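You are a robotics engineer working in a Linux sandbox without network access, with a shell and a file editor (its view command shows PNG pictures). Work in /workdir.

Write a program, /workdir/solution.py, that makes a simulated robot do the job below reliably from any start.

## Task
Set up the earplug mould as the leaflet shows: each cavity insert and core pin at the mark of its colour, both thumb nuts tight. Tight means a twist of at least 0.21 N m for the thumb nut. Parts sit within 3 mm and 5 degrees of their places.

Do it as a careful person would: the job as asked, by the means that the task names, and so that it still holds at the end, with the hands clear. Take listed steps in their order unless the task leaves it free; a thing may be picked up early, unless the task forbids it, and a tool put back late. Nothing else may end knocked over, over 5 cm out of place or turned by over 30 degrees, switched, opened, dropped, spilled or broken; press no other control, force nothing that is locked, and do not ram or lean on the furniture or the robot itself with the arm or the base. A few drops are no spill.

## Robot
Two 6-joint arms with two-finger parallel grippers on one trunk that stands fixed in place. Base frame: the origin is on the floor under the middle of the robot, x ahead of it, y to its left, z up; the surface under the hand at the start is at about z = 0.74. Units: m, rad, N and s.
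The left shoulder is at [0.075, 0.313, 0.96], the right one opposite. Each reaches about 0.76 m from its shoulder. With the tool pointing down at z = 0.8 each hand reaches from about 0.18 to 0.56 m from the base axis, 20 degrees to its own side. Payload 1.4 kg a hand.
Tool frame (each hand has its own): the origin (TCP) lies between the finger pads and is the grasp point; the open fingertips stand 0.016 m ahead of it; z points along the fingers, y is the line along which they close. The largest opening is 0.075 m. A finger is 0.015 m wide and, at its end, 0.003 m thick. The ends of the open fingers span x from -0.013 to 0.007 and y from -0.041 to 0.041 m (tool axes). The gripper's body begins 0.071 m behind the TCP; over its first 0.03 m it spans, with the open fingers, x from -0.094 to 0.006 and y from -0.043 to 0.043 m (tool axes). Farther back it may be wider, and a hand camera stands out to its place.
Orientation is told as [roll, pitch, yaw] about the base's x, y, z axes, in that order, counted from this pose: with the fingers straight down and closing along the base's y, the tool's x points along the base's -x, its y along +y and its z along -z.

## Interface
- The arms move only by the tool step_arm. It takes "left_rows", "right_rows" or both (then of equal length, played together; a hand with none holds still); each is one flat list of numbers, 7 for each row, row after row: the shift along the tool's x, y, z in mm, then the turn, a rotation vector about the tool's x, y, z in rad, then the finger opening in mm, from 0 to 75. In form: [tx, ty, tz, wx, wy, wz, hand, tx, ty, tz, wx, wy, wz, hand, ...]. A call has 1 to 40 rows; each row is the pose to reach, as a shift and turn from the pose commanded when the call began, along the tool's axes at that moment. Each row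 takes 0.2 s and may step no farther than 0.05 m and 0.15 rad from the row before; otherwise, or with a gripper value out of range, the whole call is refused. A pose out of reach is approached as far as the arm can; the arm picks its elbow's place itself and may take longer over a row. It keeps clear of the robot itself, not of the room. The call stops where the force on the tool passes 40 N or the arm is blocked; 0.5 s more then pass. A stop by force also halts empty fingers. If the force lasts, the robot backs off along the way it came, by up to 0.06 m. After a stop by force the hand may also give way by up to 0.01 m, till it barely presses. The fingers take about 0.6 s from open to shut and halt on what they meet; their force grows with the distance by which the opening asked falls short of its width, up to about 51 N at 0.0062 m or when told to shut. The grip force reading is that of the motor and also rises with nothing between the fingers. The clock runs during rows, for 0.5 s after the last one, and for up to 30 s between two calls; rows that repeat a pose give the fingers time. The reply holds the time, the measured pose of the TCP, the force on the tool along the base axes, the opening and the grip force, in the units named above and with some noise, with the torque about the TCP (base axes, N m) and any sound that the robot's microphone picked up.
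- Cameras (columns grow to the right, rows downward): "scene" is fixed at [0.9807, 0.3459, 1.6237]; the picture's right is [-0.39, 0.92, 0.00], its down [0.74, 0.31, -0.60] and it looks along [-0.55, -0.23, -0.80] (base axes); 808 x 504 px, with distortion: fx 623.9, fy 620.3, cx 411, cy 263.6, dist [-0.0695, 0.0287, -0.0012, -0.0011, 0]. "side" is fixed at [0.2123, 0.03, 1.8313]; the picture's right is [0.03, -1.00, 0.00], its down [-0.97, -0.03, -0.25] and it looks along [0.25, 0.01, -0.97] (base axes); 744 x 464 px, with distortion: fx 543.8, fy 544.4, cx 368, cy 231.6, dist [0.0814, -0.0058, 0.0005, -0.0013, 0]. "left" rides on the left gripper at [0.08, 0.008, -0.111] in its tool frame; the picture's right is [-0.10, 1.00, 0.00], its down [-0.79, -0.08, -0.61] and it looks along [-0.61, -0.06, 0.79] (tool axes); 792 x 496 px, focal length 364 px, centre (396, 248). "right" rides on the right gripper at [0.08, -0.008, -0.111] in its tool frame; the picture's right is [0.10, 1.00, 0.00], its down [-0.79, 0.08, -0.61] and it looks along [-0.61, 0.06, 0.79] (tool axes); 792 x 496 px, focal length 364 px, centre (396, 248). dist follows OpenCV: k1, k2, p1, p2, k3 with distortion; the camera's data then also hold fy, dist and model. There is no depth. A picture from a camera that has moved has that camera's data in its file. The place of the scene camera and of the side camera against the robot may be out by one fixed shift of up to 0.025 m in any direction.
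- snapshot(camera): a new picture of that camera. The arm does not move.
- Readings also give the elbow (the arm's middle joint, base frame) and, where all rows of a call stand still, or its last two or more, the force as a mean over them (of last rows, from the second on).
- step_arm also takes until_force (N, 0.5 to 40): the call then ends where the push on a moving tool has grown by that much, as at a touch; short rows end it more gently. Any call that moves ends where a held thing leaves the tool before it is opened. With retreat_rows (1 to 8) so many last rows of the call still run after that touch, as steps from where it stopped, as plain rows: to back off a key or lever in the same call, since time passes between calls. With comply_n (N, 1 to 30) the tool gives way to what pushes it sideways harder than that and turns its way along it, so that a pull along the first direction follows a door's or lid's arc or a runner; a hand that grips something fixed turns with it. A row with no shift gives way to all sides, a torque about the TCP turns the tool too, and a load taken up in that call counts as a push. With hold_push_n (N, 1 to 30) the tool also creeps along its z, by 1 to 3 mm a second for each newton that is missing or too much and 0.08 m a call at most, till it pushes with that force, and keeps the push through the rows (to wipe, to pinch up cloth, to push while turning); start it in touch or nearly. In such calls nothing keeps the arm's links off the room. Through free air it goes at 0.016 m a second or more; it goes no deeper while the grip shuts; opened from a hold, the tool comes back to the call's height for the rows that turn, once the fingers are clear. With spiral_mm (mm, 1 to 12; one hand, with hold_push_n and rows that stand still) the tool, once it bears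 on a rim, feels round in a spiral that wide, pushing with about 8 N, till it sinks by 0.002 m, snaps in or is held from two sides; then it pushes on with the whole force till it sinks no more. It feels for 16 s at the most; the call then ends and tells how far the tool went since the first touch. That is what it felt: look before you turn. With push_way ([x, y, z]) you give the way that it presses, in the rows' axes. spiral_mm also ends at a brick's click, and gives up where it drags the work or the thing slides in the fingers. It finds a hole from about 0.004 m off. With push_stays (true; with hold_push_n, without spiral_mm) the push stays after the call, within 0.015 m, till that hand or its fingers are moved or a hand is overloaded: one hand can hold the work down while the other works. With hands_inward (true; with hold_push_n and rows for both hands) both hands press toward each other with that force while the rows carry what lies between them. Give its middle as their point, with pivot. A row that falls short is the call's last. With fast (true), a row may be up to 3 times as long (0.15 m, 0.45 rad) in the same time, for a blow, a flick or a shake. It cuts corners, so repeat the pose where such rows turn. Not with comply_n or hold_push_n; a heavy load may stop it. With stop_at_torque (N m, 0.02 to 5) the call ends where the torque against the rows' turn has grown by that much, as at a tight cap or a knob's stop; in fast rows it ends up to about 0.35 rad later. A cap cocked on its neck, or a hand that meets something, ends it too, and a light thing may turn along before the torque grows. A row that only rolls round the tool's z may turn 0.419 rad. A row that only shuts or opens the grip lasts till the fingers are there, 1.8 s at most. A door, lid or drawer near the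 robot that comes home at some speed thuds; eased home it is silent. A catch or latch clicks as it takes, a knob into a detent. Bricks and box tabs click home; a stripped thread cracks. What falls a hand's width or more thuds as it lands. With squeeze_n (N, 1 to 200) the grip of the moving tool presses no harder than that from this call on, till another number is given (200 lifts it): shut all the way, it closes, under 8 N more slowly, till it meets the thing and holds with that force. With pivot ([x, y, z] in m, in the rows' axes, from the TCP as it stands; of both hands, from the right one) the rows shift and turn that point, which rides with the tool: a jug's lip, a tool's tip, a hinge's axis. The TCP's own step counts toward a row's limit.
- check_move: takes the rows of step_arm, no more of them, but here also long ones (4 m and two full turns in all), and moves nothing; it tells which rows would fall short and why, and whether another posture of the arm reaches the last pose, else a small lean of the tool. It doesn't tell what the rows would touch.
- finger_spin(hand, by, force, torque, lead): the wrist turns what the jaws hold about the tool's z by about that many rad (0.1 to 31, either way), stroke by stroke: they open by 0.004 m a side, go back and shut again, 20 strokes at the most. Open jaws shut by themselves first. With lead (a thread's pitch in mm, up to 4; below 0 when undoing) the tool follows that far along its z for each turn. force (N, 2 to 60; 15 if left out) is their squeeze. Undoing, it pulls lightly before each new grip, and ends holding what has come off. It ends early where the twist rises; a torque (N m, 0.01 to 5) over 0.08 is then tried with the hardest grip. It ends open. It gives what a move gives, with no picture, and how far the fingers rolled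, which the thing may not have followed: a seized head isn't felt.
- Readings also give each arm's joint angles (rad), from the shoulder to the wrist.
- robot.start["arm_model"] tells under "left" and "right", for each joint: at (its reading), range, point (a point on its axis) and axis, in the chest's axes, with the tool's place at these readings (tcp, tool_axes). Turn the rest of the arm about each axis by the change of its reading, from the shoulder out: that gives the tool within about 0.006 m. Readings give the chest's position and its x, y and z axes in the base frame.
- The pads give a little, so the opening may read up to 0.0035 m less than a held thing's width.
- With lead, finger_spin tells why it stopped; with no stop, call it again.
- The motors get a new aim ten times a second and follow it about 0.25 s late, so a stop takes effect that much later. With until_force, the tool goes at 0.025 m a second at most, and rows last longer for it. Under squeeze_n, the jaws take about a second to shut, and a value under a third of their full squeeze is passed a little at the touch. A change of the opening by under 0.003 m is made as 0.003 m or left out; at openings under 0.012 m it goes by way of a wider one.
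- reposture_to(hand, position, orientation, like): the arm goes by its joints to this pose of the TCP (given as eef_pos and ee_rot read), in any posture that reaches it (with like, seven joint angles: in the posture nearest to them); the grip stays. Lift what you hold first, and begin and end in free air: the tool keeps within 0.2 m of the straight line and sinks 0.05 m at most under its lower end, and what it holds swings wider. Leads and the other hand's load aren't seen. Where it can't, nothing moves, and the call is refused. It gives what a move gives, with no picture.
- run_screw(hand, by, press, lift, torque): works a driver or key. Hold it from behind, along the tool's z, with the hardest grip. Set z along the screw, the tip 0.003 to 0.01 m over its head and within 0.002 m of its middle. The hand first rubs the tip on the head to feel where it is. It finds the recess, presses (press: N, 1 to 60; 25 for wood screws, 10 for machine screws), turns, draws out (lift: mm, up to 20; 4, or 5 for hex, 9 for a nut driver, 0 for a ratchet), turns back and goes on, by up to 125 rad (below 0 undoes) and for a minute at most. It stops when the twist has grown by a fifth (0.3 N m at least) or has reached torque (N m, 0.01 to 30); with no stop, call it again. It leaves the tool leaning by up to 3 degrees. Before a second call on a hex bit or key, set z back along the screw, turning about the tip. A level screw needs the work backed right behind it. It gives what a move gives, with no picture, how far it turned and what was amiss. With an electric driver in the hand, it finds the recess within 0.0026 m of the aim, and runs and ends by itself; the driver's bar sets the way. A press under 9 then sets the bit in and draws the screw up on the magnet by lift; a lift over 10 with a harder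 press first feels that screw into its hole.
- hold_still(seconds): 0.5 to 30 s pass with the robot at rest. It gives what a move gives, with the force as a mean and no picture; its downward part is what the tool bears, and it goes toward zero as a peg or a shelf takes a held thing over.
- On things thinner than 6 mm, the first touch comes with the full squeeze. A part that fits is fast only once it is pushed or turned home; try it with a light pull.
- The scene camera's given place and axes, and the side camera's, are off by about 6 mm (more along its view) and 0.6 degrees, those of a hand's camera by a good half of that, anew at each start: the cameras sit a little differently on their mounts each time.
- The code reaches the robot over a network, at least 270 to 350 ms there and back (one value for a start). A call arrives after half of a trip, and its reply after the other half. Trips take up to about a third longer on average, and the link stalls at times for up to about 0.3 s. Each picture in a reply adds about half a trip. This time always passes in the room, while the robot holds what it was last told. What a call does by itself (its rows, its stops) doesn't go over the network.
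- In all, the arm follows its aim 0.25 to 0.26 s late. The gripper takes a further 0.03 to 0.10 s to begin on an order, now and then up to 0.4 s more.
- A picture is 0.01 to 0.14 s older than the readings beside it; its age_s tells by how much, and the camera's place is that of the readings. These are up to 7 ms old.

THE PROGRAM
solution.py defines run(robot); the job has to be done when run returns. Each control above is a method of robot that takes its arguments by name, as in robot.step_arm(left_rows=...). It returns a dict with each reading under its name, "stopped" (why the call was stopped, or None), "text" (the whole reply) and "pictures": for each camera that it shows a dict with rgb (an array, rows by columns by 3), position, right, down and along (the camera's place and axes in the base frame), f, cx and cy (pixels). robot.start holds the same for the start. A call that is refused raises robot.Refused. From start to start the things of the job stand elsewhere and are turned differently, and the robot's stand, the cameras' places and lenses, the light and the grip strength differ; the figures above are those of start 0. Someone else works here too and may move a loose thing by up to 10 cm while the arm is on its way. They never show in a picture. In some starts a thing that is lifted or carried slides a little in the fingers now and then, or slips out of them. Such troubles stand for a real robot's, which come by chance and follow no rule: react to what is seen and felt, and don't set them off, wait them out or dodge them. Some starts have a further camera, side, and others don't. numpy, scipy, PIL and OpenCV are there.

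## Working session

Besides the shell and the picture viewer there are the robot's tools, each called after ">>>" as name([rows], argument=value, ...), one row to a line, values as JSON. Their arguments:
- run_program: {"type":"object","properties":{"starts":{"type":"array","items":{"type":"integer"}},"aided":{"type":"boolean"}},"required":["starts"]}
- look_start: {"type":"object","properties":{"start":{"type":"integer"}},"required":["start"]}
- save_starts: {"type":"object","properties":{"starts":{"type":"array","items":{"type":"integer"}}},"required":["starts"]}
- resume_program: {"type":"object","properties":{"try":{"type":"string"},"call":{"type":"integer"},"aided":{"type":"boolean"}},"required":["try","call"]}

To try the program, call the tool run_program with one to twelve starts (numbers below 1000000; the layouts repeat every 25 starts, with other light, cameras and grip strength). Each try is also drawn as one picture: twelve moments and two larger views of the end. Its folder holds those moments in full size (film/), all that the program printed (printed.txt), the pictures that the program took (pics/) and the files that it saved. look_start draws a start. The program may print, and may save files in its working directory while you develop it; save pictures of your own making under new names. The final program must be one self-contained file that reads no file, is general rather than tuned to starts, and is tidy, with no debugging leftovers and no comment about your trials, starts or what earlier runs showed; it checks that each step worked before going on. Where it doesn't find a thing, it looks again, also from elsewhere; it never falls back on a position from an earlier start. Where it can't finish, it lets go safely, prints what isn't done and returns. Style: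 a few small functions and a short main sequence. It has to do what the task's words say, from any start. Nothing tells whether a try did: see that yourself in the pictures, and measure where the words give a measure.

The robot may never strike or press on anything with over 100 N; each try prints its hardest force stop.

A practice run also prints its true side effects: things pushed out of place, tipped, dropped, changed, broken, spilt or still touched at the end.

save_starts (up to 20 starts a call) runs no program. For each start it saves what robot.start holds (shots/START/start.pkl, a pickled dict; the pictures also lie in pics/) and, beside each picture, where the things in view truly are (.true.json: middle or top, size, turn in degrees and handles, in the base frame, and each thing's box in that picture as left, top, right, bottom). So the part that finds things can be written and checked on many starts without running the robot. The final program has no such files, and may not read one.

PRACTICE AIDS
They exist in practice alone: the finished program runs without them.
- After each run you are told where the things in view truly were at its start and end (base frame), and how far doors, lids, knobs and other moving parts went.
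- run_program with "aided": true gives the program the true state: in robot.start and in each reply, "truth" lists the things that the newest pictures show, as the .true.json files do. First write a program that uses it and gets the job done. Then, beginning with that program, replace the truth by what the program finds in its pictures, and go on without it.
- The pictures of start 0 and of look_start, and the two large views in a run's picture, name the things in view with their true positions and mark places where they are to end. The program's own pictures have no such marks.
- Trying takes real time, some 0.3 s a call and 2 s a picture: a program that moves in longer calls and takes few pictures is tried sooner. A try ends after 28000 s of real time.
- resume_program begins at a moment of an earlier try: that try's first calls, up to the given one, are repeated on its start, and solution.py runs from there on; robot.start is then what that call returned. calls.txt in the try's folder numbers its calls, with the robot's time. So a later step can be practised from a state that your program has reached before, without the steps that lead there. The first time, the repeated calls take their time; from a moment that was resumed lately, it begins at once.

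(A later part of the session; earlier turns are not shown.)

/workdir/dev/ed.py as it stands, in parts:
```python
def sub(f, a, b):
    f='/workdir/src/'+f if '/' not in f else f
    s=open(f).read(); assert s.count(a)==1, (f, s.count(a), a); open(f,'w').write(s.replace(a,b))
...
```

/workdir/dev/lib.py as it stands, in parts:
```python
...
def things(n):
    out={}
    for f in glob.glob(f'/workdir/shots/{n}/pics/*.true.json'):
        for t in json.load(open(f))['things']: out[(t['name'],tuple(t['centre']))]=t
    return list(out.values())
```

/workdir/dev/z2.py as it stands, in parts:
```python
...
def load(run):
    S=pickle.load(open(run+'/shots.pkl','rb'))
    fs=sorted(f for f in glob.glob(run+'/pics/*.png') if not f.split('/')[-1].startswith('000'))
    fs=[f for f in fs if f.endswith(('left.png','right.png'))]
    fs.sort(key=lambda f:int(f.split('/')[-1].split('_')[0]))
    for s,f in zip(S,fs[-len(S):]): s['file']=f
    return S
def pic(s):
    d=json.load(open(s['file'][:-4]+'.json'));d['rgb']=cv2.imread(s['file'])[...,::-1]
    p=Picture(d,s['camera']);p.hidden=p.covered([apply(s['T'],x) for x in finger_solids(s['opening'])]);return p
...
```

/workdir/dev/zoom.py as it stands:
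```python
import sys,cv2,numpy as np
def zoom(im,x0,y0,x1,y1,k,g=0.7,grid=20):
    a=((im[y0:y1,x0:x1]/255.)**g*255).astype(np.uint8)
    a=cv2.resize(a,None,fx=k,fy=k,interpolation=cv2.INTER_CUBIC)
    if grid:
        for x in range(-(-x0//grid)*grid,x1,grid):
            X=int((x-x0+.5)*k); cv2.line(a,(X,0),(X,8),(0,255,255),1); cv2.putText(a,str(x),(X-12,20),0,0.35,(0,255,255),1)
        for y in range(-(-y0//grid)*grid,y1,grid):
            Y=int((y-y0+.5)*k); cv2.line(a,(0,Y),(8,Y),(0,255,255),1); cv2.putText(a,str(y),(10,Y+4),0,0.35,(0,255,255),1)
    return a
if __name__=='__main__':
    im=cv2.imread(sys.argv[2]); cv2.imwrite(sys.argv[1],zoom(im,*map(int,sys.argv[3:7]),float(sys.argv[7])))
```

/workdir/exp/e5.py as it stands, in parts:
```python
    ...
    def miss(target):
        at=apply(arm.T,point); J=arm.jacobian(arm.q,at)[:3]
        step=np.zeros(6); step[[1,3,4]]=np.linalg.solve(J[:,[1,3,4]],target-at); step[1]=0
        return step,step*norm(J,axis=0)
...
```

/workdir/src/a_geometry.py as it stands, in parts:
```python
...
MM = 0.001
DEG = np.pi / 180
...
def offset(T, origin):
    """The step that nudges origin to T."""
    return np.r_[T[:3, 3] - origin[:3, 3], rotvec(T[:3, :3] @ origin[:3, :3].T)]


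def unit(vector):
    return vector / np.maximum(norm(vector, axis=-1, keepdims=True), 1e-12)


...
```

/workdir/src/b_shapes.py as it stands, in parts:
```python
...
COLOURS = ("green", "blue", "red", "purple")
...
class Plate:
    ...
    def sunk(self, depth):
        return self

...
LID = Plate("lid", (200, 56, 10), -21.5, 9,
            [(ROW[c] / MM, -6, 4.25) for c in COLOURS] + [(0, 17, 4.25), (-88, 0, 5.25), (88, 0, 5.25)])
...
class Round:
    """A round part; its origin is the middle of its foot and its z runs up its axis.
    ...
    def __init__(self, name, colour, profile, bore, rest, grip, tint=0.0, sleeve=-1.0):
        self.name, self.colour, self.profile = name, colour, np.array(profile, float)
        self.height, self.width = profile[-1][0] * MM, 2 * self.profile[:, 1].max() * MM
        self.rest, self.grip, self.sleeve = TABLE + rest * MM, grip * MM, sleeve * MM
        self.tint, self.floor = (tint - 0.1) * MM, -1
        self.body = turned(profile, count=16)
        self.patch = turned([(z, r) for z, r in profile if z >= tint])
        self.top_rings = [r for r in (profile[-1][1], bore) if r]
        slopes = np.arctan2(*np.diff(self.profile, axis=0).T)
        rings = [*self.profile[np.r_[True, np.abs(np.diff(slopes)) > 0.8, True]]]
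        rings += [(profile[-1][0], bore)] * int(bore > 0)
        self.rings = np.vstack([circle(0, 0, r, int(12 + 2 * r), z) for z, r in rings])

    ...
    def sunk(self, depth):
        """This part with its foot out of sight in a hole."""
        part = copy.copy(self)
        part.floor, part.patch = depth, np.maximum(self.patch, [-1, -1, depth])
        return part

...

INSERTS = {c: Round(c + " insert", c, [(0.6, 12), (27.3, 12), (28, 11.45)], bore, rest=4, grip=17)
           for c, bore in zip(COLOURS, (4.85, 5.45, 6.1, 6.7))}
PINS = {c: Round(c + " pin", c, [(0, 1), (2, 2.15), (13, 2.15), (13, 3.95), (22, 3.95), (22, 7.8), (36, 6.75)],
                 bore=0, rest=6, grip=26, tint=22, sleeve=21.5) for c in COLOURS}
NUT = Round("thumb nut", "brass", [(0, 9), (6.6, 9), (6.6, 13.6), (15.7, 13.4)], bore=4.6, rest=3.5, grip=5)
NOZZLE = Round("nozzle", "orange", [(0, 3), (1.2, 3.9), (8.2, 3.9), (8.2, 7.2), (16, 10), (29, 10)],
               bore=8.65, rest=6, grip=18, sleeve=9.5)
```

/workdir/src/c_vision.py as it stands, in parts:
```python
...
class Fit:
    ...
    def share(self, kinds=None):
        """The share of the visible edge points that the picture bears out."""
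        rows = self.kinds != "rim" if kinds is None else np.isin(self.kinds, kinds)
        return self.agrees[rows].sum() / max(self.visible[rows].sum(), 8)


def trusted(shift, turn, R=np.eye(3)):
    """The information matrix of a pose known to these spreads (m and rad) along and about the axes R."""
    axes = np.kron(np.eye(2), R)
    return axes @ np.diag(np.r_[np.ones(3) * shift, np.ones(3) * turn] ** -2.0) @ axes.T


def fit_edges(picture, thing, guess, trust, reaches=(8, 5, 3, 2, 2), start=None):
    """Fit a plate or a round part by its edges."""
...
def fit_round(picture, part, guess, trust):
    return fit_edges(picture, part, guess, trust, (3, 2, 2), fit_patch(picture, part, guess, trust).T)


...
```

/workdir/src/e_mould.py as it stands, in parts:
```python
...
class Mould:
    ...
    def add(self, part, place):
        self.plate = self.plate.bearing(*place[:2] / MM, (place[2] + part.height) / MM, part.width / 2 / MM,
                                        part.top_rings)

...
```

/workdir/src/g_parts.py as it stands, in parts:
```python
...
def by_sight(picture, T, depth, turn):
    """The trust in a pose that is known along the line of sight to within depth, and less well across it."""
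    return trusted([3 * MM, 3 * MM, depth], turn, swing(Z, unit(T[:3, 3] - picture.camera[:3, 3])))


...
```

```bash
cd /workdir && cat dev/devtools.py exp/full.py exp/e13.py dev/q5.py dev/lib.py dev/z2.py dev/sm.py dev/v.py dev/ed.py; ls runs | tail -30
```

```text
# ---- development only
import pickle, time
np.set_printoptions(precision=2, suppress=True, linewidth=170)
U6 = np.r_[[1000] * 3, [57.3] * 3]
SHOTS, MOVES, LOG = [], [], []
def log(*a):
    LOG.append(f"[{len(SHOTS) - 1}] " + " ".join(str(x) for x in a))
_look = Arm.look
def look_logged(self):
    p = _look(self)
    p.info = dict(side=self.side, T=self.T, camera=p.camera, opening=self.opening, time=self.reply["time"], q=self.q, n=len(SHOTS),
                  call=self.robot._n - 1, grasp=self.grasp, held=getattr(self.held, 'name', None), mould=None if not MOULD else (MOULD[0].T, MOULD[0].plate.__dict__, MOULD[0].trust))
    SHOTS.append(p.info)
    return p
Arm.look = look_logged
MOULD = []
_minit = Mould.__init__
def minit(self):
    _minit(self); MOULD[:] = [self]
Mould.__init__ = minit
_follow = Arm.follow
def follow_logged(self, path, force=(0, 0, 0), free=True, **k):
    before, lag = self.q.copy(), self.lag.copy()
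    aims, way = self.aims(path, force)
    _follow(self, path, force, free, **k)
    MOVES.append(dict(side=self.side, before=before, path=np.array(path), aim=aims[-1], way=way, q=self.q.copy(), free=free, force=force, lag=lag,
                      motor=np.array(self.reply[self.side + "_joint angles"])[JOINTS], levers=self.levers(self.q), held=getattr(self.held, 'name', None)))
Arm.follow = follow_logged
def save():
    pickle.dump(SHOTS, open('shots.pkl', 'wb')); pickle.dump(MOVES, open('moves.pkl', 'wb')); open('log.txt', 'w').write("\n".join(LOG) + "\n")
def checkpoint(robot, name, arms, mould, quiet=False):
    state = dict(arms=[{k: getattr(v, 'name', v) if k in ('held',) else v for k, v in a.__dict__.items() if k not in ('robot', 'watched')} for a in arms],
                 mould={k: v.__dict__ if k == 'plate' else v for k, v in mould.__dict__.items()})
    pickle.dump(state, open(name + '.pkl', 'wb'))
    if not quiet: print('CHECKPOINT', name, 'call', robot._n - 1)
def restore(robot, path):
    st = pickle.load(open(path, 'rb')); named = {p.name: p for p in [*INSERTS.values(), *PINS.values(), NUT, NOZZLE, LID, BOLSTER]}
    arms = []
    for d in st['arms']:
        a = Arm.__new__(Arm); a.__dict__.update(d); a.robot, a.watched, a.held = robot, None, named.get(d['held']); arms.append(a)
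    m = Mould(); m.__dict__.update(st['mould']); m.plate = Plate.__new__(Plate); m.plate.__dict__.update(st['mould']['plate'])
    return arms, m
_persist = persist
def persist(step, arms):
    robot = arms[0].robot
    if hasattr(step, 'func'):
        log("STEP", step.func.__name__, getattr(step.args[2], 'name', '') if len(step.args) > 2 else '', 'call', robot._n - 1)
        checkpoint(robot, 'c%d' % (robot._n - 1), arms, step.args[1], quiet=True)
    return _persist(step, arms)
_run = run
def run(robot):
    try: _run(robot)
    finally: save()
def sway(arm, push, force, yaw, count=8):
    down = arm.solve(shifted(arm.T, -Z * 0.002), arm.q, loose=True)
    rows = [arm.aims([down], -Z * push + level(yaw) * force * np.sin(a))[0][0] for a in np.linspace(0, 2 * np.pi, count + 1)[1:]]
    arm.send(rows)
def lean_to(arm, push, force):
    down = arm.solve(shifted(arm.T, -Z * 0.002), arm.q, loose=True)
    arm.send([arm.aims([down], -Z * push + force * k)[0][0] for k in (0.4, 0.7, 0.85, 1, 1)])
def run(robot):
    try:
        arms, mould = restore(robot, '/workdir/runs/031_start1/c216.pkl'); arm, right = arms
        mould.plate = BOLSTER
        for c in COLOURS[:3]: mould.add(INSERTS[c], np.array([ROW[c], -0.002, -0.012]))
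        part, place = INSERTS['purple'], np.array([ROW['purple'], -0.002, -0.012])
        fetch(arms, mould, part, place, 10)
        R = approach(arm, mould, place, 0.032)
        watch(arm, mould, place)
        mouth = place + Z * 0.012
        checkpoint(robot, 'ins', arms, mould)
        for k, off in enumerate(([0, 2.5], [1.5, 0], [0, -1.5], [-1.5, 0], [0, 1.5], [1, 1], [-1, -1], [-1, 1])):
            arm.move(over_seat(arm, mould, place + Z * 0.019, R), 0.003)
            aim = mouth + np.r_[off, 0] * MM
            arm.move(over_seat(arm, mould, aim + Z * 3 * MM, R), 0.003)
            watch(arm, mould, mouth)
            arm.trim(over_seat(arm, mould, aim, R), arm.grasp[:3, 3])
            arm.dip(max(standing(arm, mould, mouth)[2], 0) + 5 * MM)
            at = watch(arm, mould, mouth)
            if k == 0:
                sight = unit(arm.grasp[:3, 3] - arm.mount[:3, 3])
                arm.grasp = shifted(arm.grasp, sight * -at[2] / (arm.T[2, :3] @ sight))
            out = [(at * 1000).round(1)]
            effort = 1.5
            for i in range(14):
                at = standing(arm, mould, mouth)
                if at[2] < -4 * MM: break
                goal = level(2.4 * i) * 0.3 * MM * i ** 0.5
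                way = unit((goal - at) * [1, 1, 0])
                lean_to(arm, 2.5, mould.T[:3, :3] @ way * effort)
                now = standing(arm, mould, mouth)
                effort = np.clip(effort + 300 * np.clip((goal + way * 0.5 * MM - now) @ way, -2 * MM, 2 * MM), 0.5, 7)
                out.append(np.r_[now * 1000, effort].round(1))
            print(off, *out, 'seen', (watch(arm, mould, mouth) * 1000).round(1))
            arm.follow(arm.path(shifted(arm.T, Z * (0.008 - standing(arm, mould, mouth)[2])), 0.002), Z * 1, free=False)
    finally: save()
__name__='x'
exec(open('/workdir/dev/z2.py').read())
ims=[]
named = {p.name: p for p in [*INSERTS.values(), *PINS.values(), NUT, NOZZLE, LID]}
for run,name in [('038_start26','blue insert'),('038_start27','blue insert'),('038_start30','blue insert'),('038_start30','purple insert')]:
    S=load('/workdir/runs/'+run); s=[x for x in S if x['held']==name][0]; p=pic(s); part=named[s['held']]
    T=s['T']@s['grasp']
    pinch = trusted(np.array([9, 0.5, 9]) * MM, np.array([0.5, 12, 0.5]) * DEG, s['T'][:3, :3])
    f=fit_edges(p,part,T,pinch+by_sight(p,T,.2*MM,.5*DEG),(3,2,2)); print(offset(inv(s['T'])@f.T,s['grasp'])*U6,f.share(), rotvec(s['grasp'][:3,:3]@DOWN)/DEG)
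    c=p.project(apply(T,[0,0,.014])).round().astype(int)
    b=(c[0]-42,c[1]-52,c[0]+42,c[1]+52)
    p.rgb=p.rgb*1.8
    ims.append(render(p,[],b,4)); ims.append(render(p,[f],b,4,[apply(f.T,part.rings[:,:3])]))
tile(ims[::2]+ims[1::2],4,'/workdir/view/a.png')
import sys,glob,pickle,json,time
exec(''.join(open(f).read() for f in sorted(glob.glob('/workdir/src/*.py'))))
np.set_printoptions(precision=3,suppress=True,linewidth=170)
def campose(pic): return pose(Rotation.from_matrix(np.array([pic['right'],pic['down'],pic['along']]).T).as_matrix(),pic['position'])
def read_pose(r,side): return pose(Rotation.from_euler('xyz',r[side+'_ee_rot']).as_matrix()@DOWN,r[side+'_eef_pos'])
def render(pic,fits=(),box=None,k=1,pts=()):
    a=(np.clip(pic.rgb*.65,0,1)**.7*255).astype(np.uint8)[...,::-1]
    x0,y0,x1,y1=box or (0,0,792,496)
    a=cv2.resize(a[y0:y1,x0:x1],None,fx=k,fy=k,interpolation=cv2.INTER_CUBIC).copy()
    def dot(u,c): cv2.circle(a,tuple(np.clip(np.round((u-[x0,y0]+.5)*k-.5),-9e3,9e3).astype(int).tolist()),1 if k>1.5 else 0,c,-1)
    for f in fits:
        if f is None: continue
        for u,v,g in zip(f.seen,f.visible,f.agrees):
            if v: dot(u,(0,255,0) if g else (0,0,255))
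    for P in pts:
        for u in pic.project(P): dot(u,(0,255,255))
    return a
def tile(ims,cols,out):
    ims=list(ims)
    while len(ims)%cols: ims.append(ims[0]*0)
    cv2.imwrite(out,np.vstack([np.hstack(ims[i:i+cols]) for i in range(0,len(ims),cols)]))
U6 = np.r_[[1000] * 3, [57.3] * 3]
def log(*a): pass
class FakeRobot:
    def __init__(s,n): s.start=pickle.load(open(f'/workdir/shots/{n}/start.pkl','rb'))
def things(n):
    out={}
    for f in glob.glob(f'/workdir/shots/{n}/pics/*.true.json'):
        for t in json.load(open(f))['things']: out[(t['name'],tuple(t['centre']))]=t
    return list(out.values())
exec(open('/workdir/dev/lib.py').read())
sys.path.insert(0,'/workdir/dev')
from zoom import zoom
def load(run):
    S=pickle.load(open(run+'/shots.pkl','rb'))
    fs=sorted(f for f in glob.glob(run+'/pics/*.png') if not f.split('/')[-1].startswith('000'))
    fs=[f for f in fs if f.endswith(('left.png','right.png'))]
    fs.sort(key=lambda f:int(f.split('/')[-1].split('_')[0]))
    for s,f in zip(S,fs[-len(S):]): s['file']=f
    return S
def pic(s):
    d=json.load(open(s['file'][:-4]+'.json'));d['rgb']=cv2.imread(s['file'])[...,::-1]
    p=Picture(d,s['camera']);p.hidden=p.covered([apply(s['T'],x) for x in finger_solids(s['opening'])]);return p
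if __name__=='__main__':
    S=load('runs/010_start0')
    for s in S: print(s['n'],s['file'][-14:],s['opening'],s['T'][:3,3])
    ims=[zoom(cv2.imread(S[n]['file']),345,130,445,270,4,0.6,10) for n in (8,9,10,11,15,16,17,18)]
    tile(ims,4,'view/a.png')
import re,sys,glob
for run in sorted(sum((glob.glob('/workdir/runs/'+a+'*') for a in sys.argv[1:]),[])):
    print(run.split('/')[-1])
    for blk in open(run+'/log.txt').read().split('STEP')[1:]:
        L=blk.split('\n'); g=lambda k:[l.split(k)[1] for l in L if k in l]
        f=lambda s:[float(x) for x in re.findall(r'-?\d+\.?\d*(?:e-?\d+)?',s)]
        if not g('gripped'): 
            if g('TROUBLE'): print('  ',L[0][:22],g('TROUBLE')[0][:70])
            continue
        held=[f(s) for s in g(' held ') if '[' in s]
        print('  %-22s'%L[0].replace('fit_part ','').replace('call ','')[:22],'stereo',[round(f(s)[0],1) for s in g(' stereo ')],'near',[f(s)[-1] for s in g(' near ')][-1:],'open',[round(f(s)[0]*1000,1) for s in g('gripped')],
          'jump %.1f'%max([sum(x*x for x in h[:3])**.5 for h in held]+[0]),'min %.2f'%min([h[-1] for h in held]+[1]),'touch',[round(f(s)[0],1) for s in g(' touch ')],'seek',len(g(' seek ')),'down',len(g(' down ')),[round(f(s)[1],1) for s in g(' down ')][-1:],
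          'seated',[(round(f(s)[2],1),f(s)[-1]) for s in g(' seated ')],*(['TR',[t[:50] for t in g('TROUBLE')][:2]] if g('TROUBLE') else []))
# v.py run n1 n2 ... : crops round the fingers
__name__='x'
exec(open('/workdir/dev/z2.py').read())
import glob
run=glob.glob('/workdir/runs/'+sys.argv[1]+'*')[0]
S=load(run)
box=[int(v) for v in sys.argv[2].split(',')]
x0,y0,x1,y1,k,cols=box[0],box[1],box[2],box[3],box[4]/10,box[5]
ims=[]
for n in sys.argv[3:]:
    im=zoom(cv2.imread(S[int(n)]['file']),x0,y0,x1,y1,k,0.7,0); cv2.putText(im,n,(4,16),0,0.6,(0,255,255),1); ims.append(im)
tile(ims,min(cols,len(ims)),'/workdir/view/a.png')
def sub(f, a, b):
    f='/workdir/src/'+f if '/' not in f else f
    s=open(f).read(); assert s.count(a)==1, (f, s.count(a), a); open(f,'w').write(s.replace(a,b))
def between(f, a, b, new):
    f='/workdir/src/'+f if '/' not in f else f
    s=open(f).read(); i=s.index(a); j=s.index(b,i) if b else len(s); open(f,'w').write(s[:i]+new+s[j:])
021_start0
022_start0
023_start0
024_start0
025_start0
026_start0
027_start0
028_start0
029_start1
029_start2
029_start4
029_start5
030_start5
031_start1
031_start2
031_start4
032_start1
033_start1
034_start4
035_start4
036_start1
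037_start1
037_start3
037_start4
038_start26
038_start27
038_start28
038_start30
038_start31
038_start32
```

```bash
cd /workdir && cat dev/q4.py; cat runs/038_start26/log.txt | head -90; python3 dev/sm.py 038 037
```

```text
__name__='x'
exec(open('/workdir/dev/z2.py').read())
from collections import defaultdict
res=defaultdict(list); dep=defaultdict(list)
for run in ['031_start1','031_start2','031_start4']:
    S=load('/workdir/runs/'+run)
    for n,s in enumerate(S[:-1]):
        if s['mould'][1]['name']!='bolster' or S[n+1]['mould'][0] is None or s['held']=='lid' or n>91: continue
        k=len(s['mould'][1]['posts'])-4
        if run=='031_start1': k=min(k,3)
        T=S[n+1]['mould'][0]
        if k<1 or norm(T[:3,3]-s['camera'][:3,3])>0.24 or s['T'][2,3]<0.82: continue
        p=pic(s)
        if s['held']: p.hide([apply(s['T']@s['grasp'],INSERTS['red'].body)])
        P=copy.copy(BOLSTER)
        for c in COLOURS[:k]: P=P.bearing(ROW[c]/MM,-2,16,12)
        f=fit_edges(p,P,T,trusted(.004,1*DEG),(4,3,2,2))
        if f.share()<0.75 or f.agrees.sum()<90: continue
        for c in COLOURS[:k]:
            part=INSERTS[c].sunk(0.012); seat=f.T@pose(p=[ROW[c],-.002,-.012])
            g=fit_edges(p,part,seat,trusted(6*MM,0.1*DEG),(3,2,2,2))
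            if g.visible.sum()<50: continue
            sight=unit(seat[:3,3]+Z*.02-p.camera[:3,3]); d=offset(g.T,seat)[:3]*1000
            dep[c].append(np.r_[d@sight,norm(d-(d@sight)*sight),g.share()])
            rows,kinds=part.edges(apply(inv(seat),p.camera[:3,3]))
            Pn=apply(seat,rows[:,:3]);D=rows[:,3:]@seat[:3,:3].T
            px=p.project(Pn);out=unit(p.project(Pn+1e-4*D)-px)[:,::-1]*[-1,1]
            sh,ok=p.find_edges(px,out,kinds,3);ok&=p.shows(px,p.hidden)
            rad=unit(rows[:,:3]*[1,1,0])@seat[:3,:3].T
            sc=np.sum((p.project(Pn+1e-4*rad)-px)*out,axis=1)/0.1
            eye=unit(-sight*[1,1,0])
            for r,sft,o,cc,ra in zip(rows,sh,ok,sc,rad):
                if o and abs(cc)>1.0:
                    r0=norm(r[:2])*1000; side='near' if ra@eye>.6 else 'far' if ra@eye<-.6 else 'side'
                    res[('flank' if abs(r[5])>.5 else 'z%.1f'%(r[2]*1000)), 'bore '+c if r0<8 else 'r%.1f'%r0, side].append(sft/cc)
for k in sorted(res): print(k,len(res[k]),'%.2f'%np.median(res[k]),'iqr %.2f'%np.ptp(np.percentile(res[k],[25,75])))
for c in dep: print(c,len(dep[c]),np.median(dep[c],axis=0),np.std(dep[c],axis=0))
print(np.unique((INSERTS['red'].rings[:,2]*1e4).round()))
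[-1] STEP calibrate  call 0
[2]    learn 1 3.2 [-0.    0.    0.12 -0.08 -0.05 -0.02] [ 0.   -3.81 -3.2  -0.78 -5.22  1.44]
[3]    learn 2 2.2 [-0.32 -0.39 -0.12  0.07 -0.26 -0.07] [-0.   -9.48 -3.75 11.01  1.5  11.8 ]
[4]    learn 3 1.7 [ 0.21 -0.04 -0.14 -0.41  0.3   0.  ] [ 0.   -7.96 -4.92  9.86  1.54  9.03]
[5]    learn 4 1.3 [ 0.44  0.29 -0.25  0.09  0.13  0.16] [ 0.   -6.1  -6.46  9.75  3.81  7.57]
[6]    learn 5 1.0 [ 0.1   0.29 -0.22  0.06  0.03 -0.05] [ 0.   -5.73 -7.04  8.94  4.74  6.15]
[6] STEP calibrate  call 12
[9]    learn 1 3.4 [-0.03 -0.02  0.21 -0.14 -0.02 -0.12] [ -0.    -9.1   -7.92  -9.9  -18.87   5.64]
[10]    learn 2 2.1 [ 0.64  0.73  2.24  0.23 -0.19 -0.61] [ -0.04   1.   -13.46 -12.22  -9.12  47.32]
[11]    learn 3 1.4 [-0.7   0.17 -0.6   0.12 -0.44  0.9 ] [ -0.07  -4.22  -8.41 -15.44 -12.38  45.88]
[12]    learn 4 1.6 [-0.    0.18  0.07  0.11 -0.37 -0.19] [ -0.06  -4.06  -8.95 -16.52 -10.38  47.24]
[13]    learn 5 1.3 [-0.3  -0.02 -0.23 -0.22  0.24  0.21] [ -0.06  -5.05  -7.01 -16.59 -10.76  48.54]
[13] STEP bring_near  call 25
[14]    learn 6 0.9 [-0.38  0.03 -0.12  0.64 -1.64 -0.85] [-0.02 -6.54 -4.76  9.48  5.76 16.8 ]
[15]    track [-0.59  1.83  0.12 -0.25  0.28  0.44] 0.91 275
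[15] collar 0.0203
[15]   tow [-7.09  2.18  0.  ] [-6.76 -8.12 -0.  ]
[15]   tow [-9.69  1.07  0.  ] [-20.06  -8.54  -0.  ]
[15]   tow [-13.79   0.61   0.  ] [-31.51  -3.53  -0.  ]
[15]   tow [-17.06   0.26   0.  ] [-25.18  -2.74  -0.  ]
[15] STOP stopped in row 2 (right hand): the arm was blocked; the commanded pose is now the measured one 0.0205 [ 0.32 -0.01  0.79] []
[15] TROUBLE the right arm stopped in row 2 (right hand): the arm was blocked; the commanded pose is now the measured one
[16]    learn 7 0.9 [ 0.62 -1.54 -0.83  0.25 -0.2   1.05] [-0.02 -6.79 -4.13  9.18  4.96 19.59]
[17]    track [ 0.79 -2.23  0.83 -0.47  0.21 -0.18] 0.91 183
[17] collar 0.0205
[17]   tow [-2.56 -8.03  0.  ] [-7.99 -9.17  0.  ]
[17]   tow [ -4.51 -10.68   0.  ] [-15.05 -20.39   0.  ]
[17]   tow [ -6.21 -12.89   0.  ] [-13.03 -17.04   0.  ]
[17]   tow [ -6.8  -14.01   0.  ] [-4.59 -8.59  0.  ]
[17]   tow [ -6.85 -14.69   0.  ] [-0.37 -5.23  0.  ]
[18]    learn 8 1.1 [ 0.24 -0.2   1.01  0.36 -0.02 -0.08] [-0.02 -7.77 -2.31  9.12  4.93 19.83]
[18] STEP fit_part green insert call 61
[19]   take green insert [466.51 209.82 742.41] clear 0.008104126980461215 turn 0.0 [ 0.25 -0.06 -0.97]
[21]   stereo -0.7456215432601788 miss 0.5874044927366693 z -0.8161474673100688
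[22]   near green insert [466.11 207.79 743.06] [-0. -0.  1.] 0.83
[23]   near green insert [465.88 207.93 742.72] [-0. -0.  1.] 0.93
[23]   gripped 0.0223
[24]    held [-0.22  0.14 -0.01 -0.09 -0.31  0.02] 0.82
[24]   place clear 0.004833705578482839 turn 50.01831124326033 view 188
[25]    loose 0.72 0.81
[25]    loose 0.72 0.96
[25]    held [-1.23 -0.07  1.01 -0.   -2.34  0.  ] 0.96
[25]    learn 6 0.9 [-0.29  0.28  0.21  0.98 -0.04  0.09] [ -0.06  -3.39  -9.46 -17.7  -11.19  47.33]
[26]    held [ 0.01 -0.04 -0.05  0.08 -0.01 -0.02] 0.92
[26]    track [-1.17 -1.74  0.47  0.01  0.13 -0.14] 0.96 240
[26]   at [-2.32  1.45 30.07]
[27]    held [ 0.03 -0.02 -0.    0.09  0.22 -0.02] 0.87
[27]    track [-0.96 -0.84  0.14 -0.06 -0.03 -0.16] 0.93 200
[27]   at [ 1.38  1.65 18.41]
[28]    held [ 0.04  0.01  0.01 -0.02  0.28  0.  ] 0.9
[28]    track [ 0.08  0.08 -0.1  -0.06  0.09  0.01] 0.95 196
[28]   at [-1.09  0.52  4.11]
[28]    trim 6 [0.18 0.11 0.01]
[29]    held [ 0.1   0.01  0.06 -0.05  0.45  0.01] 0.87
[29]    track [-0.23  0.02  0.06 -0.08  0.04  0.01] 0.95 179
[29]   at [ 0.26  0.06 -2.22]
[29]   touch -2.2161475725750632
[29]    seek [-0.85  1.58 -0.01] 1.5
[29]    seek [-0.5   0.25 -4.01] 1.8
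[29]    down 8.07766735773551 1.6152283687397446
[29]    down 1.6152283687397446 1.2174265711036714
[30]    held [ 0.42  0.03  0.28 -0.03  0.59  0.01] 0.88
[30]    track [ 0.11  0.06 -0.68 -0.08 -0.1   0.03] 0.87 153
[30]   at [-0.23  0.58  1.55]
[31]    track [ 0.13 -0.12  0.66  0.12 -0.02  0.04] 0.95 242
[31]  seated [-0.    0.04  0.73 -0.19 -0.45  0.  ] 0.92
[31] STEP fit_part blue insert call 101
[32]   take blue insert [462.79 305.14 743.97] clear 0.009917794719315212 turn 0.0 [ 0.26  0.   -0.97]
[34]   stereo 0.9713175385654469 miss 0.8383105003637785 z -1.4760569068438256
[35]   near blue insert [460.65 304.48 742.46] [-0.   -0.01  1.  ] 0.88
[36]   near blue insert [460.59 304.43 742.39] [-0.01 -0.01  1.  ] 0.86
[36]   gripped 0.0229
[37]    loose 0.72 0.85
[37]    held [ -1.37   0.13  -0.7    0.05 -10.16  -0.  ] 0.85
[37] TROUBLE a place is out of reach
[37] TROUBLE a place is out of reach
[37] TROUBLE a place is out of reach
[37] TROUBLE a place is out of reach
[37] TROUBLE a place is out of reach
037_start1
    bring_near  call 25  the right arm stopped in row 2 (right hand): the arm was blocked; the
   green insert 62       stereo [] near [0.86] open [22.2] jump 0.2 min 0.91 touch [] seek 2 down 1 [-0.1] seated [(-0.1, 0.92)]
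   blue insert 99        stereo [] near [0.84] open [22.6] jump 2.8 min 0.87 touch [] seek 6 down 3 [-0.7] seated [(1.1, 0.96)]
   red insert 135        stereo [] near [0.88] open [22.6] jump 0.3 min 0.80 touch [] seek 4 down 2 [-0.3] seated [(0.3, 0.89)] TR [' the red insert is no longer where it was']
   purple insert 179     stereo [] near [0.87] open [22.6] jump 0.2 min 0.75 touch [] seek 2 down 1 [0.1] seated [(0.2, 0.93)]
   fit_lid  210          stereo [] near [] open [55.8] jump 0.3 min 0.62 touch [] seek 1 down 1 [-0.6] seated [(0.0, 0.99)]
   fit_nut  242          stereo [] near [0.69] open [26.5] jump 1.7 min 0.72 touch [] seek 8 down 1 [0.5] seated []
   fit_nut  395          stereo [] near [0.82] open [26.1] jump 0.2 min 0.76 touch [] seek 1 down 1 [1.4] seated []
   green pin 528         stereo [] near [0.51] open [14.0] jump 6.8 min 0.97 touch [] seek 2 down 3 [-0.7] seated [(0.3, 0.79)]
   blue pin 565          stereo [] near [0.68] open [14.0] jump 6.2 min 0.96 touch [] seek 20 down 2 [-1.8] seated [(-0.4, 0.59)]
   red pin 623           stereo [] near [0.78] open [14.0] jump 3.8 min 1.00 touch [] seek 2 down 2 [-0.8] seated [(0.3, 0.77)]
   purple pin 660        stereo [] near [0.65] open [12.9] jump 6.6 min 0.81 touch [] seek 7 down 0 [] seated [] TR [' the left arm stopped in row 5 (left hand): the he', ' a place is out of reach']
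037_start3
    bring_near  call 25  the right arm stopped in row 2 (right hand): the arm was blocked; the
   green insert 79       stereo [] near [0.89] open [22.7] jump 0.2 min 0.82 touch [] seek 2 down 3 [0.7] seated [(0.5, 0.85)]
   blue insert 115       stereo [] near [0.85] open [22.7] jump 0.2 min 0.96 touch [] seek 2 down 2 [0.8] seated [(1.3, 0.82)]
   red insert 148        stereo [] near [0.81] open [22.3] jump 0.3 min 0.87 touch [] seek 3 down 1 [-0.2] seated [(1.2, 0.86)]
   purple insert 185     stereo [] near [0.88] open [22.3] jump 0.4 min 0.88 touch [] seek 3 down 3 [-0.3] seated [(-0.0, 0.93)] TR [' the purple insert is no longer where it was']
   fit_lid  234          stereo [] near [] open [55.8] jump 0.6 min 0.73 touch [] seek 1 down 2 [-0.4] seated [(-0.1, 0.98)]
   fit_nut  267          stereo [] near [0.84] open [26.3] jump 2.0 min 0.75 touch [] seek 8 down 2 [1.6] seated []
   fit_nut  389          stereo [] near [0.86] open [26.6] jump 0.4 min 0.82 touch [] seek 1 down 1 [2.1] seated [] TR [' the right arm stopped in row 1 (right hand): the ', ' the thumb nut is not to be seen']
037_start4
   green insert 77       stereo [] near [0.86] open [22.7] jump 4.4 min 0.87 touch [] seek 3 down 2 [0.5] seated [(0.1, 0.9)]
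   blue insert 115       stereo [] near [0.95] open [22.4] jump 0.2 min 0.84 touch [] seek 2 down 1 [0.4] seated [(0.7, 0.75)]
   red insert 149        stereo [] near [0.87] open [22.4] jump 0.2 min 0.88 touch [] seek 2 down 1 [0.2] seated [(0.2, 0.73)]
   purple insert 182     stereo [] near [0.82] open [22.7] jump 1.0 min 0.85 touch [] seek 9 down 2 [-0.1] seated [(0.1, 0.84)]
   fit_lid  227          stereo [] near [] open [55.9] jump 1.5 min 0.72 touch [] seek 1 down 2 [-0.0] seated [(0.2, 0.99)]
   fit_nut  261          stereo [] near [0.77] open [26.5] jump 0.8 min 0.76 touch [] seek 1 down 2 [1.1] seated []
   fit_nut  428          stereo [] near [0.78] open [27.0] jump 0.4 min 0.74 touch [] seek 8 down 2 [0.3] seated []
   green pin 611         stereo [] near [0.8] open [14.0] jump 3.4 min 0.93 touch [] seek 1 down 2 [-0.3] seated [(0.3, 0.82)]
   blue pin 651          stereo [] near [0.68] open [13.8] jump 4.7 min 0.81 touch [] seek 1 down 1 [0.9] seated [(0.4, 0.77)]
   red pin 691           stereo [] near [0.79] open [14.3] jump 0.6 min 0.93 touch [] seek 1 down 2 [-0.3] seated [(0.2, 0.69)]
   purple pin 729        stereo [] near [0.81] open [14.3] jump 0.5 min 0.96 touch [] seek 1 down 2 [0.1] seated [(0.4, 0.77)]
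   nozzle 763            stereo [] near [0.86] open [18.4] jump 3.0 min 0.56 touch [] seek 10 down 2 [-2.0] seated [(-1.4, 0.8)]
038_start26
    bring_near  call 25  the right arm stopped in row 2 (right hand): the arm was blocked; the
   green insert 61       stereo [-0.7] near [0.93] open [22.3] jump 1.6 min 0.82 touch [-2.2] seek 2 down 2 [1.2] seated [(0.7, 0.92)]
   blue insert 101       stereo [1.0] near [0.86] open [22.9] jump 1.5 min 0.85 touch [] seek 0 down 0 [] seated [] TR [' a place is out of reach', ' a place is out of reach']
038_start27
   green insert 67       stereo [-2.2] near [0.85] open [22.5] jump 2.1 min 0.86 touch [-1.8] seek 2 down 2 [0.6] seated [(0.6, 0.92)]
   blue insert 110       stereo [-0.9] near [0.84] open [23.0] jump 4.2 min 0.71 touch [-2.1, -2.3] seek 2 down 1 [2.2] seated [(0.4, 0.96)]
   red insert 155        stereo [-3.2] near [0.87] open [22.4] jump 0.1 min 0.72 touch [-3.4] seek 2 down 2 [-0.4] seated [(0.2, 0.96)] TR [' the red insert is no longer where it was']
   purple insert 207     stereo [-0.2] near [0.85] open [22.8] jump 1.1 min 0.77 touch [-1.8] seek 2 down 1 [1.8] seated [(0.3, 0.81)]
   fit_lid  250          stereo [] near [] open [55.9] jump 0.4 min 0.46 touch [] seek 1 down 1 [-0.4] seated [(-0.1, 0.99)]
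    fit_nut  call 286  the thumb nut is no longer where it was
038_start28
    bring_near  call 25  the right arm stopped in row 2 (right hand): the arm was blocked; the
   green insert 63       stereo [-0.8] near [0.76] open [22.6] jump 0.3 min 0.76 touch [-2.6] seek 2 down 2 [-0.7] seated [(1.1, 0.79)]
   blue insert 101       stereo [-0.1] near [0.84] open [22.7] jump 2.6 min 0.81 touch [-1.6] seek 6 down 2 [-0.4] seated [(0.1, 0.86)]
    fit_part red insert c  the red insert is no longer where it was
038_start30
   green insert 55       stereo [-3.2] near [0.92] open [22.5] jump 0.7 min 0.79 touch [-2.7] seek 2 down 1 [-0.7] seated [(0.4, 0.93)]
   blue insert 92        stereo [1.1] near [0.83] open [22.8] jump 3.1 min 0.88 touch [-1.6] seek 5 down 1 [0.0] seated [(0.4, 0.93)]
   red insert 132        stereo [-1.5] near [0.86] open [22.8] jump 0.2 min 0.80 touch [-3.9] seek 2 down 1 [-0.6] seated [(0.3, 0.85)]
   purple insert 169     stereo [0.2] near [0.86] open [22.5] jump 3.0 min 0.77 touch [-2.0, -1.2, -0.1, -0.3, 0.2, -1.9] seek 58 down 2 [1.1] seated [(-0.5, 0.97)] TR [' the purple insert does not go in']
   fit_lid  333          stereo [] near [] open [55.8] jump 0.7 min 0.61 touch [] seek 1 down 1 [-0.3] seated [(-0.2, 0.97)]
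    fit_nut  call 365  the thumb nut is no longer where it was
038_start31
    fit_part green insert  the green insert is no longer where it was
038_start32
    fit_part green insert  the green insert is no longer where it was
```

```bash
cd /workdir && python3 - <<'E'
__name__='x'
exec(open('/workdir/dev/z2.py').read())
for t in things(0): print({k:v for k,v in t.items() if k!='box'})
E
```

```text
{'name': 'mould bolster', 'centre': [0.492, 0.081, 0.773], 'size': [0.21, 0.068, 0.066], 'yaw': -145.0, 'tilt': 0, 'foot_top_z': [0.74, 0.806]}
{'name': 'cavity insert', 'centre': [0.457, 0.294, 0.758], 'size': [0.024, 0.024, 0.028], 'yaw': -96.0, 'tilt': 0, 'foot_top_z': [0.744, 0.772]}
{'name': 'core pin', 'centre': [0.575, 0.267, 0.764], 'size': [0.016, 0.016, 0.036], 'yaw': -96.0, 'tilt': 0, 'foot_top_z': [0.746, 0.782]}
{'name': 'cavity insert', 'centre': [0.466, 0.39, 0.758], 'size': [0.024, 0.024, 0.028], 'yaw': -96.0, 'tilt': 0, 'foot_top_z': [0.744, 0.772]}
{'name': 'core pin', 'centre': [0.53, 0.271, 0.764], 'size': [0.016, 0.016, 0.036], 'yaw': -96.0, 'tilt': 0, 'foot_top_z': [0.746, 0.782]}
{'name': 'cavity insert', 'centre': [0.452, 0.246, 0.758], 'size': [0.024, 0.024, 0.028], 'yaw': -96.0, 'tilt': 0, 'foot_top_z': [0.744, 0.772]}
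{'name': 'core pin', 'centre': [0.583, 0.346, 0.764], 'size': [0.016, 0.016, 0.036], 'yaw': -96.0, 'tilt': 0, 'foot_top_z': [0.746, 0.782]}
{'name': 'cavity insert', 'centre': [0.462, 0.342, 0.758], 'size': [0.024, 0.024, 0.028], 'yaw': -96.0, 'tilt': 0, 'foot_top_z': [0.744, 0.772]}
{'name': 'core pin', 'centre': [0.538, 0.351, 0.764], 'size': [0.016, 0.016, 0.036], 'yaw': -96.0, 'tilt': 0, 'foot_top_z': [0.746, 0.782]}
{'name': 'mould lid plate', 'centre': [0.566, -0.146, 0.761], 'size': [0.2, 0.056, 0.01], 'yaw': -92.0, 'tilt': 0, 'foot_top_z': [0.756, 0.766]}
{'name': 'filling nozzle', 'centre': [0.466, -0.143, 0.76], 'size': [0.02, 0.02, 0.029], 'yaw': -92.0, 'tilt': 0, 'foot_top_z': [0.746, 0.775]}
{'name': 'thumb nut', 'centre': [0.468, -0.083, 0.752], 'size': [0.028, 0.028, 0.016], 'yaw': -92.0, 'tilt': 0, 'foot_top_z': [0.744, 0.76]}
{'name': 'thumb nut', 'centre': [0.463, -0.23, 0.752], 'size': [0.028, 0.028, 0.016], 'yaw': -58.0, 'tilt': 0, 'foot_top_z': [0.744, 0.76]}
{'name': 'insert tray', 'centre': [0.514, 0.313, 0.754], 'size': [0.22, 0.22, 0.028], 'yaw': -96.0, 'tilt': 0, 'foot_top_z': [0.74, 0.768]}
{'name': 'plate tray', 'centre': [0.516, -0.144, 0.748], 'size': [0.22, 0.22, 0.016], 'yaw': -92.0, 'tilt': 0, 'foot_top_z': [0.74, 0.756]}
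```

```bash
cd /workdir && cat > dev/q6.py <<'E'
__name__='x'
exec(open('/workdir/dev/z2.py').read())
named = {p.name: p for p in [*INSERTS.values(), *PINS.values(), NUT, NOZZLE, LID]}
bores=dict(zip(COLOURS,(4.85, 5.45, 6.1, 6.7)))
data=[]
for run in ['038_start26','038_start27','038_start28','038_start30']:
    S=load('/workdir/runs/'+run); done=set()
    for s in S:
        if s['held'] and 'insert' in s['held'] and s['held'] not in done:
            done.add(s['held']); data.append((run,s,pic(s)))
pickle.dump([(r,s) for r,s,p in data],open('/tmp/inhand.pkl','wb'))
for foot in (0.6,1.2,1.8,2.4,3.0):
  for top in ((27.3,11.45),(27.5,11.6),(27.7,11.8)):
    out=[]
    for run,s,p in data:
        c=s['held'].split()[0]
        part=Round('x',c,[(foot,12),(top[0],12),(28,top[1])],bores[c],4,17)
        T=s['T']@s['grasp']
        pinch = trusted(np.array([9, 0.5, 9]) * MM, np.array([0.5, 1, 0.5]) * DEG, s['T'][:3, :3])
        f=fit_edges(p,part,T,pinch+by_sight(p,T,9*MM,.5*DEG),(4,3,2,2,2))
        d=offset(f.T,T)[:3]@unit(T[:3,3]-p.camera[:3,3])
        out.append((d*1000,f.share(),np.mean(np.minimum(np.abs(f.miss[f.visible]),1))))
    out=np.array(out); print(foot,top,'depth %.2f +- %.2f share %.3f res %.3f'%(out[:,0].mean(),out[:,0].std(),out[:,1].mean(),out[:,2].mean()))
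E
python3 dev/q6.py
```

```text
0.6 (27.3, 11.45) depth 3.18 +- 0.57 share 0.951 res 0.287
0.6 (27.5, 11.6) depth 3.50 +- 0.54 share 0.940 res 0.293
0.6 (27.7, 11.8) depth 3.83 +- 0.53 share 0.905 res 0.330
1.2 (27.3, 11.45) depth 1.79 +- 0.44 share 0.942 res 0.247
1.2 (27.5, 11.6) depth 2.06 +- 0.45 share 0.915 res 0.278
1.2 (27.7, 11.8) depth 2.42 +- 0.49 share 0.904 res 0.324
1.8 (27.3, 11.45) depth 0.50 +- 0.39 share 0.927 res 0.251
1.8 (27.5, 11.6) depth 0.74 +- 0.42 share 0.909 res 0.284
1.8 (27.7, 11.8) depth 1.06 +- 0.47 share 0.920 res 0.336
2.4 (27.3, 11.45) depth -0.69 +- 0.44 share 0.900 res 0.301
2.4 (27.5, 11.6) depth -0.47 +- 0.48 share 0.895 res 0.339
2.4 (27.7, 11.8) depth -0.22 +- 0.48 share 0.902 res 0.377
3.0 (27.3, 11.45) depth -1.89 +- 0.64 share 0.878 res 0.393
3.0 (27.5, 11.6) depth -1.55 +- 0.70 share 0.887 res 0.400
3.0 (27.7, 11.8) depth -1.36 +- 0.91 share 0.880 res 0.439
```

```bash
cd /workdir && python3 - <<'E'
exec(open('dev/ed.py').read())
sub('b_shapes.py','np.abs(np.diff(slopes)) > 0.8','np.abs(np.diff(slopes)) > 0.7')
sub('b_shapes.py','[(0.6, 12), (27.3, 12), (28, 11.45)]','[(0, 10), (2, 12), (27.3, 12), (28, 11.45)]')
E
cat > dev/q7.py <<'E'
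__name__='x'
exec(open('/workdir/dev/z2.py').read())
named = {p.name: p for p in [*INSERTS.values(), *PINS.values(), NUT, NOZZLE, LID]}
from collections import defaultdict
def free(p,part,T,turn=.5):
    tr=by_sight(p,T,9*MM,turn*DEG)
    f=fit_round(p,part,T,tr); f=fit_edges(p,part,f.T,tr,(2,2,2))
    return f,offset(f.T,T)[:3]@unit(T[:3,3]-p.camera[:3,3])*1000
if __name__=='x' and len(sys.argv)>1:
  for run in sys.argv[1:]:
    S=load('/workdir/runs/'+run); last=None
    for n,s in enumerate(S):
        if s['held'] and s['held']!='lid' and not S[n-1]['held']:
            part=named[s['held']]; T=S[n-1]['T']@s['grasp']
            row=[]
            for m,TT,pp in ((n-3,T,part.sunk(part.sleeve)),(n-2,T,part.sunk(part.sleeve)),(n-1,T,part.sunk(part.sleeve)),(n,s['T']@s['grasp'],part),(n+1,S[n+1]['T']@s['grasp'],part),(n+2,S[n+2]['T']@s['grasp'],part)):
                f,d=free(pic(S[m]),pp,TT); row.append('%5.1f (%.2f)'%(d,f.share()))
            print(run,n,'%-14s'%s['held'],*row)
E
python3 dev/q7.py 038_start26 038_start27 038_start28 038_start30 037_start1 037_start3 037_start4
```

```text
038_start26 24 green insert    -0.6 (0.85)   0.6 (0.86)  -0.7 (0.94)  -0.2 (0.94)  -0.5 (0.94)  -0.9 (0.87)Traceback (most recent call last):
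  File "/workdir/dev/q7.py", line 16, in <module>
    for m,TT,pp in ((n-3,T,part.sunk(part.sleeve)),(n-2,T,part.sunk(part.sleeve)),(n-1,T,part.sunk(part.sleeve)),(n,s['T']@s['grasp'],part),(n+1,S[n+1]['T']@s['grasp'],part),(n+2,S[n+2]['T']@s['grasp'],part)):
                                                                                                                                                 ~^^^^^
IndexError: list index out of range
```

```bash
cd /workdir && sed -i 's/for n,s in enumerate(S):/for n,s in enumerate(S[:-2]):/' dev/q7.py && python3 dev/q7.py 038_start26 038_start27 038_start28 038_start30 037_start1 037_start3 037_start4
```

```text
038_start26 24 green insert    -0.6 (0.85)   0.6 (0.86)  -0.7 (0.94)  -0.2 (0.94)  -0.5 (0.94)  -0.9 (0.87)
038_start27 27 green insert     2.2 (0.80)   1.4 (0.82)   9.5 (0.68)   0.0 (0.91)  -0.0 (0.91)  -1.3 (0.88)
038_start27 40 blue insert      0.4 (0.92)   0.3 (0.90)   2.4 (0.87)   0.1 (0.84)   0.0 (0.88)  -0.9 (0.89)
038_start27 59 red insert       0.2 (0.78)   0.2 (0.89)   1.1 (0.89)   0.0 (0.96)   0.8 (0.85)  -1.4 (0.89)
038_start27 72 purple insert   -0.4 (0.90)   0.0 (0.88)  -0.4 (0.91)   0.4 (0.97)   0.9 (0.86)   0.2 (0.95)
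038_start28 24 green insert     1.4 (0.88)   1.0 (0.86)   4.2 (0.63)  -0.2 (0.93)   0.3 (0.94)   0.4 (0.96)
038_start28 38 blue insert     -1.5 (0.90)  -0.4 (0.97)  -1.1 (0.92)   0.1 (0.90)  -0.3 (0.88)  -0.8 (0.97)
038_start30 24 green insert     1.0 (0.81)  -0.1 (0.92)  -0.0 (0.86)   0.2 (0.99)   0.1 (0.96)  -0.4 (0.91)
038_start30 37 blue insert     -1.1 (0.85)  -0.2 (0.88)   0.4 (0.87)  -0.1 (0.87)   0.1 (0.90)  -0.4 (0.99)
038_start30 50 red insert       0.1 (0.92)  -0.4 (0.88)  -0.1 (0.88)  -0.2 (0.96)   0.0 (1.00)  -0.7 (0.99)
038_start30 63 purple insert   -0.8 (0.85)  -0.4 (0.93)  -0.2 (0.87)  -0.6 (0.92)  -0.5 (0.87)  -1.4 (0.87)
037_start1 23 green insert    -1.6 (0.86)  -0.3 (0.81)  13.0 (0.67)  -0.9 (0.94)  -1.0 (0.93)  -1.3 (0.97)
037_start1 34 blue insert     -1.0 (0.90)  -0.3 (0.93)  -0.5 (0.86)  -0.2 (0.91)   0.0 (0.87)  -0.7 (0.90)
037_start1 47 red insert      -2.3 (0.84)  -0.8 (0.84)  -0.8 (0.88)  -1.1 (0.99)  -1.1 (0.92)  -1.6 (0.90)
037_start1 58 purple insert   -0.6 (0.88)  -0.2 (0.87)   5.0 (0.78)   0.2 (0.95)  -0.9 (0.88)  -0.6 (0.96)
037_start1 79 thumb nut       -0.3 (0.87)  -0.2 (0.80)   1.7 (0.71)   2.8 (0.82)  -0.3 (0.77)  -0.6 (0.77)
037_start1 101 thumb nut        0.6 (0.85)  -0.0 (0.80)   1.1 (0.80)   1.3 (0.88)   1.5 (0.81)   1.7 (0.90)
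037_start1 123 green pin       -1.0 (0.79)   8.9 (0.87)   9.6 (0.87)   7.4 (1.00)   8.1 (0.97)   7.7 (1.00)
037_start1 135 blue pin        -0.9 (0.76)   8.5 (0.81)   8.0 (0.83)   7.8 (0.96)   8.4 (0.93)   8.4 (0.96)
037_start1 147 red pin         -6.2 (0.67)   6.0 (0.81)   6.2 (0.83)   4.5 (0.96)   4.6 (1.00)   4.5 (1.00)
037_start1 159 purple pin      -1.8 (0.76)   4.5 (0.80)   7.5 (0.75)   9.6 (0.85)   9.9 (0.96)   9.6 (1.00)
037_start3 27 green insert    -1.9 (0.96)  -1.2 (0.88)  -1.0 (0.92)  -0.9 (0.92)  -0.8 (0.96)  -1.1 (0.93)
037_start3 38 blue insert     -2.4 (0.90)  -1.9 (0.89)  -1.4 (0.86)  -1.3 (0.99)  -1.6 (0.93)  -1.7 (1.00)
037_start3 49 red insert      -2.9 (0.92)  -2.0 (0.83)  -1.5 (0.82)  -1.7 (0.88)  -1.9 (0.90)  -2.4 (0.89)
037_start3 63 purple insert   -2.9 (0.88)  -1.8 (0.85)  -2.0 (0.87)  -2.0 (0.93)  -2.2 (0.94)  -2.4 (0.97)
037_start3 83 thumb nut        1.3 (0.77)   0.5 (0.81)  -0.0 (0.81)   0.7 (0.86)   1.0 (0.84)   0.5 (0.81)
037_start3 108 thumb nut        3.0 (0.79)   5.8 (0.83)  -1.3 (0.81)   0.3 (0.87)   0.0 (0.82)  -0.1 (0.82)
037_start4 28 green insert    -1.5 (0.87)  -1.1 (0.87)  -1.0 (0.91)  -0.2 (0.93)   0.1 (0.87)  -0.3 (0.93)
037_start4 39 blue insert     -2.3 (0.94)  -1.0 (0.96)  -0.8 (0.91)  -1.3 (0.88)  -1.6 (0.88)  -2.0 (0.90)
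037_start4 50 red insert      -2.4 (0.83)  -1.2 (0.77)  -1.1 (0.83)  -0.8 (0.86)  -1.4 (0.96)  -2.0 (0.92)
037_start4 61 purple insert   -1.5 (0.93)  -1.6 (0.92)  -2.0 (0.88)  -0.6 (0.92)  -0.6 (0.92)  -1.1 (0.93)
037_start4 81 thumb nut        1.3 (0.80)   1.0 (0.81)   0.3 (0.77)   2.3 (0.88)   2.8 (0.79)   2.3 (0.82)
037_start4 104 thumb nut        1.5 (0.72)   0.5 (0.74)   1.2 (0.74)   1.8 (0.83)   1.4 (0.77)   1.1 (0.80)
037_start4 127 green pin       -4.1 (0.80)   4.0 (0.94)   4.8 (0.79)   4.0 (1.00)   4.1 (0.96)   4.4 (0.96)
037_start4 138 blue pin        -0.1 (0.80)   6.7 (0.70)   8.4 (0.83)   6.4 (0.93)   9.1 (0.93)   8.0 (0.96)
037_start4 150 red pin         -1.8 (0.76)   3.0 (0.85)   3.4 (0.78)   2.0 (0.96)   2.1 (0.93)   1.7 (1.00)
037_start4 161 purple pin      -3.7 (0.70)   2.6 (0.81)  -2.7 (0.66)   3.2 (0.93)   3.3 (0.97)   2.9 (1.00)
037_start4 172 nozzle           1.9 (0.91)   1.1 (0.92)  -0.2 (0.85)   2.7 (0.71)   3.1 (0.60)   3.1 (0.72)
```

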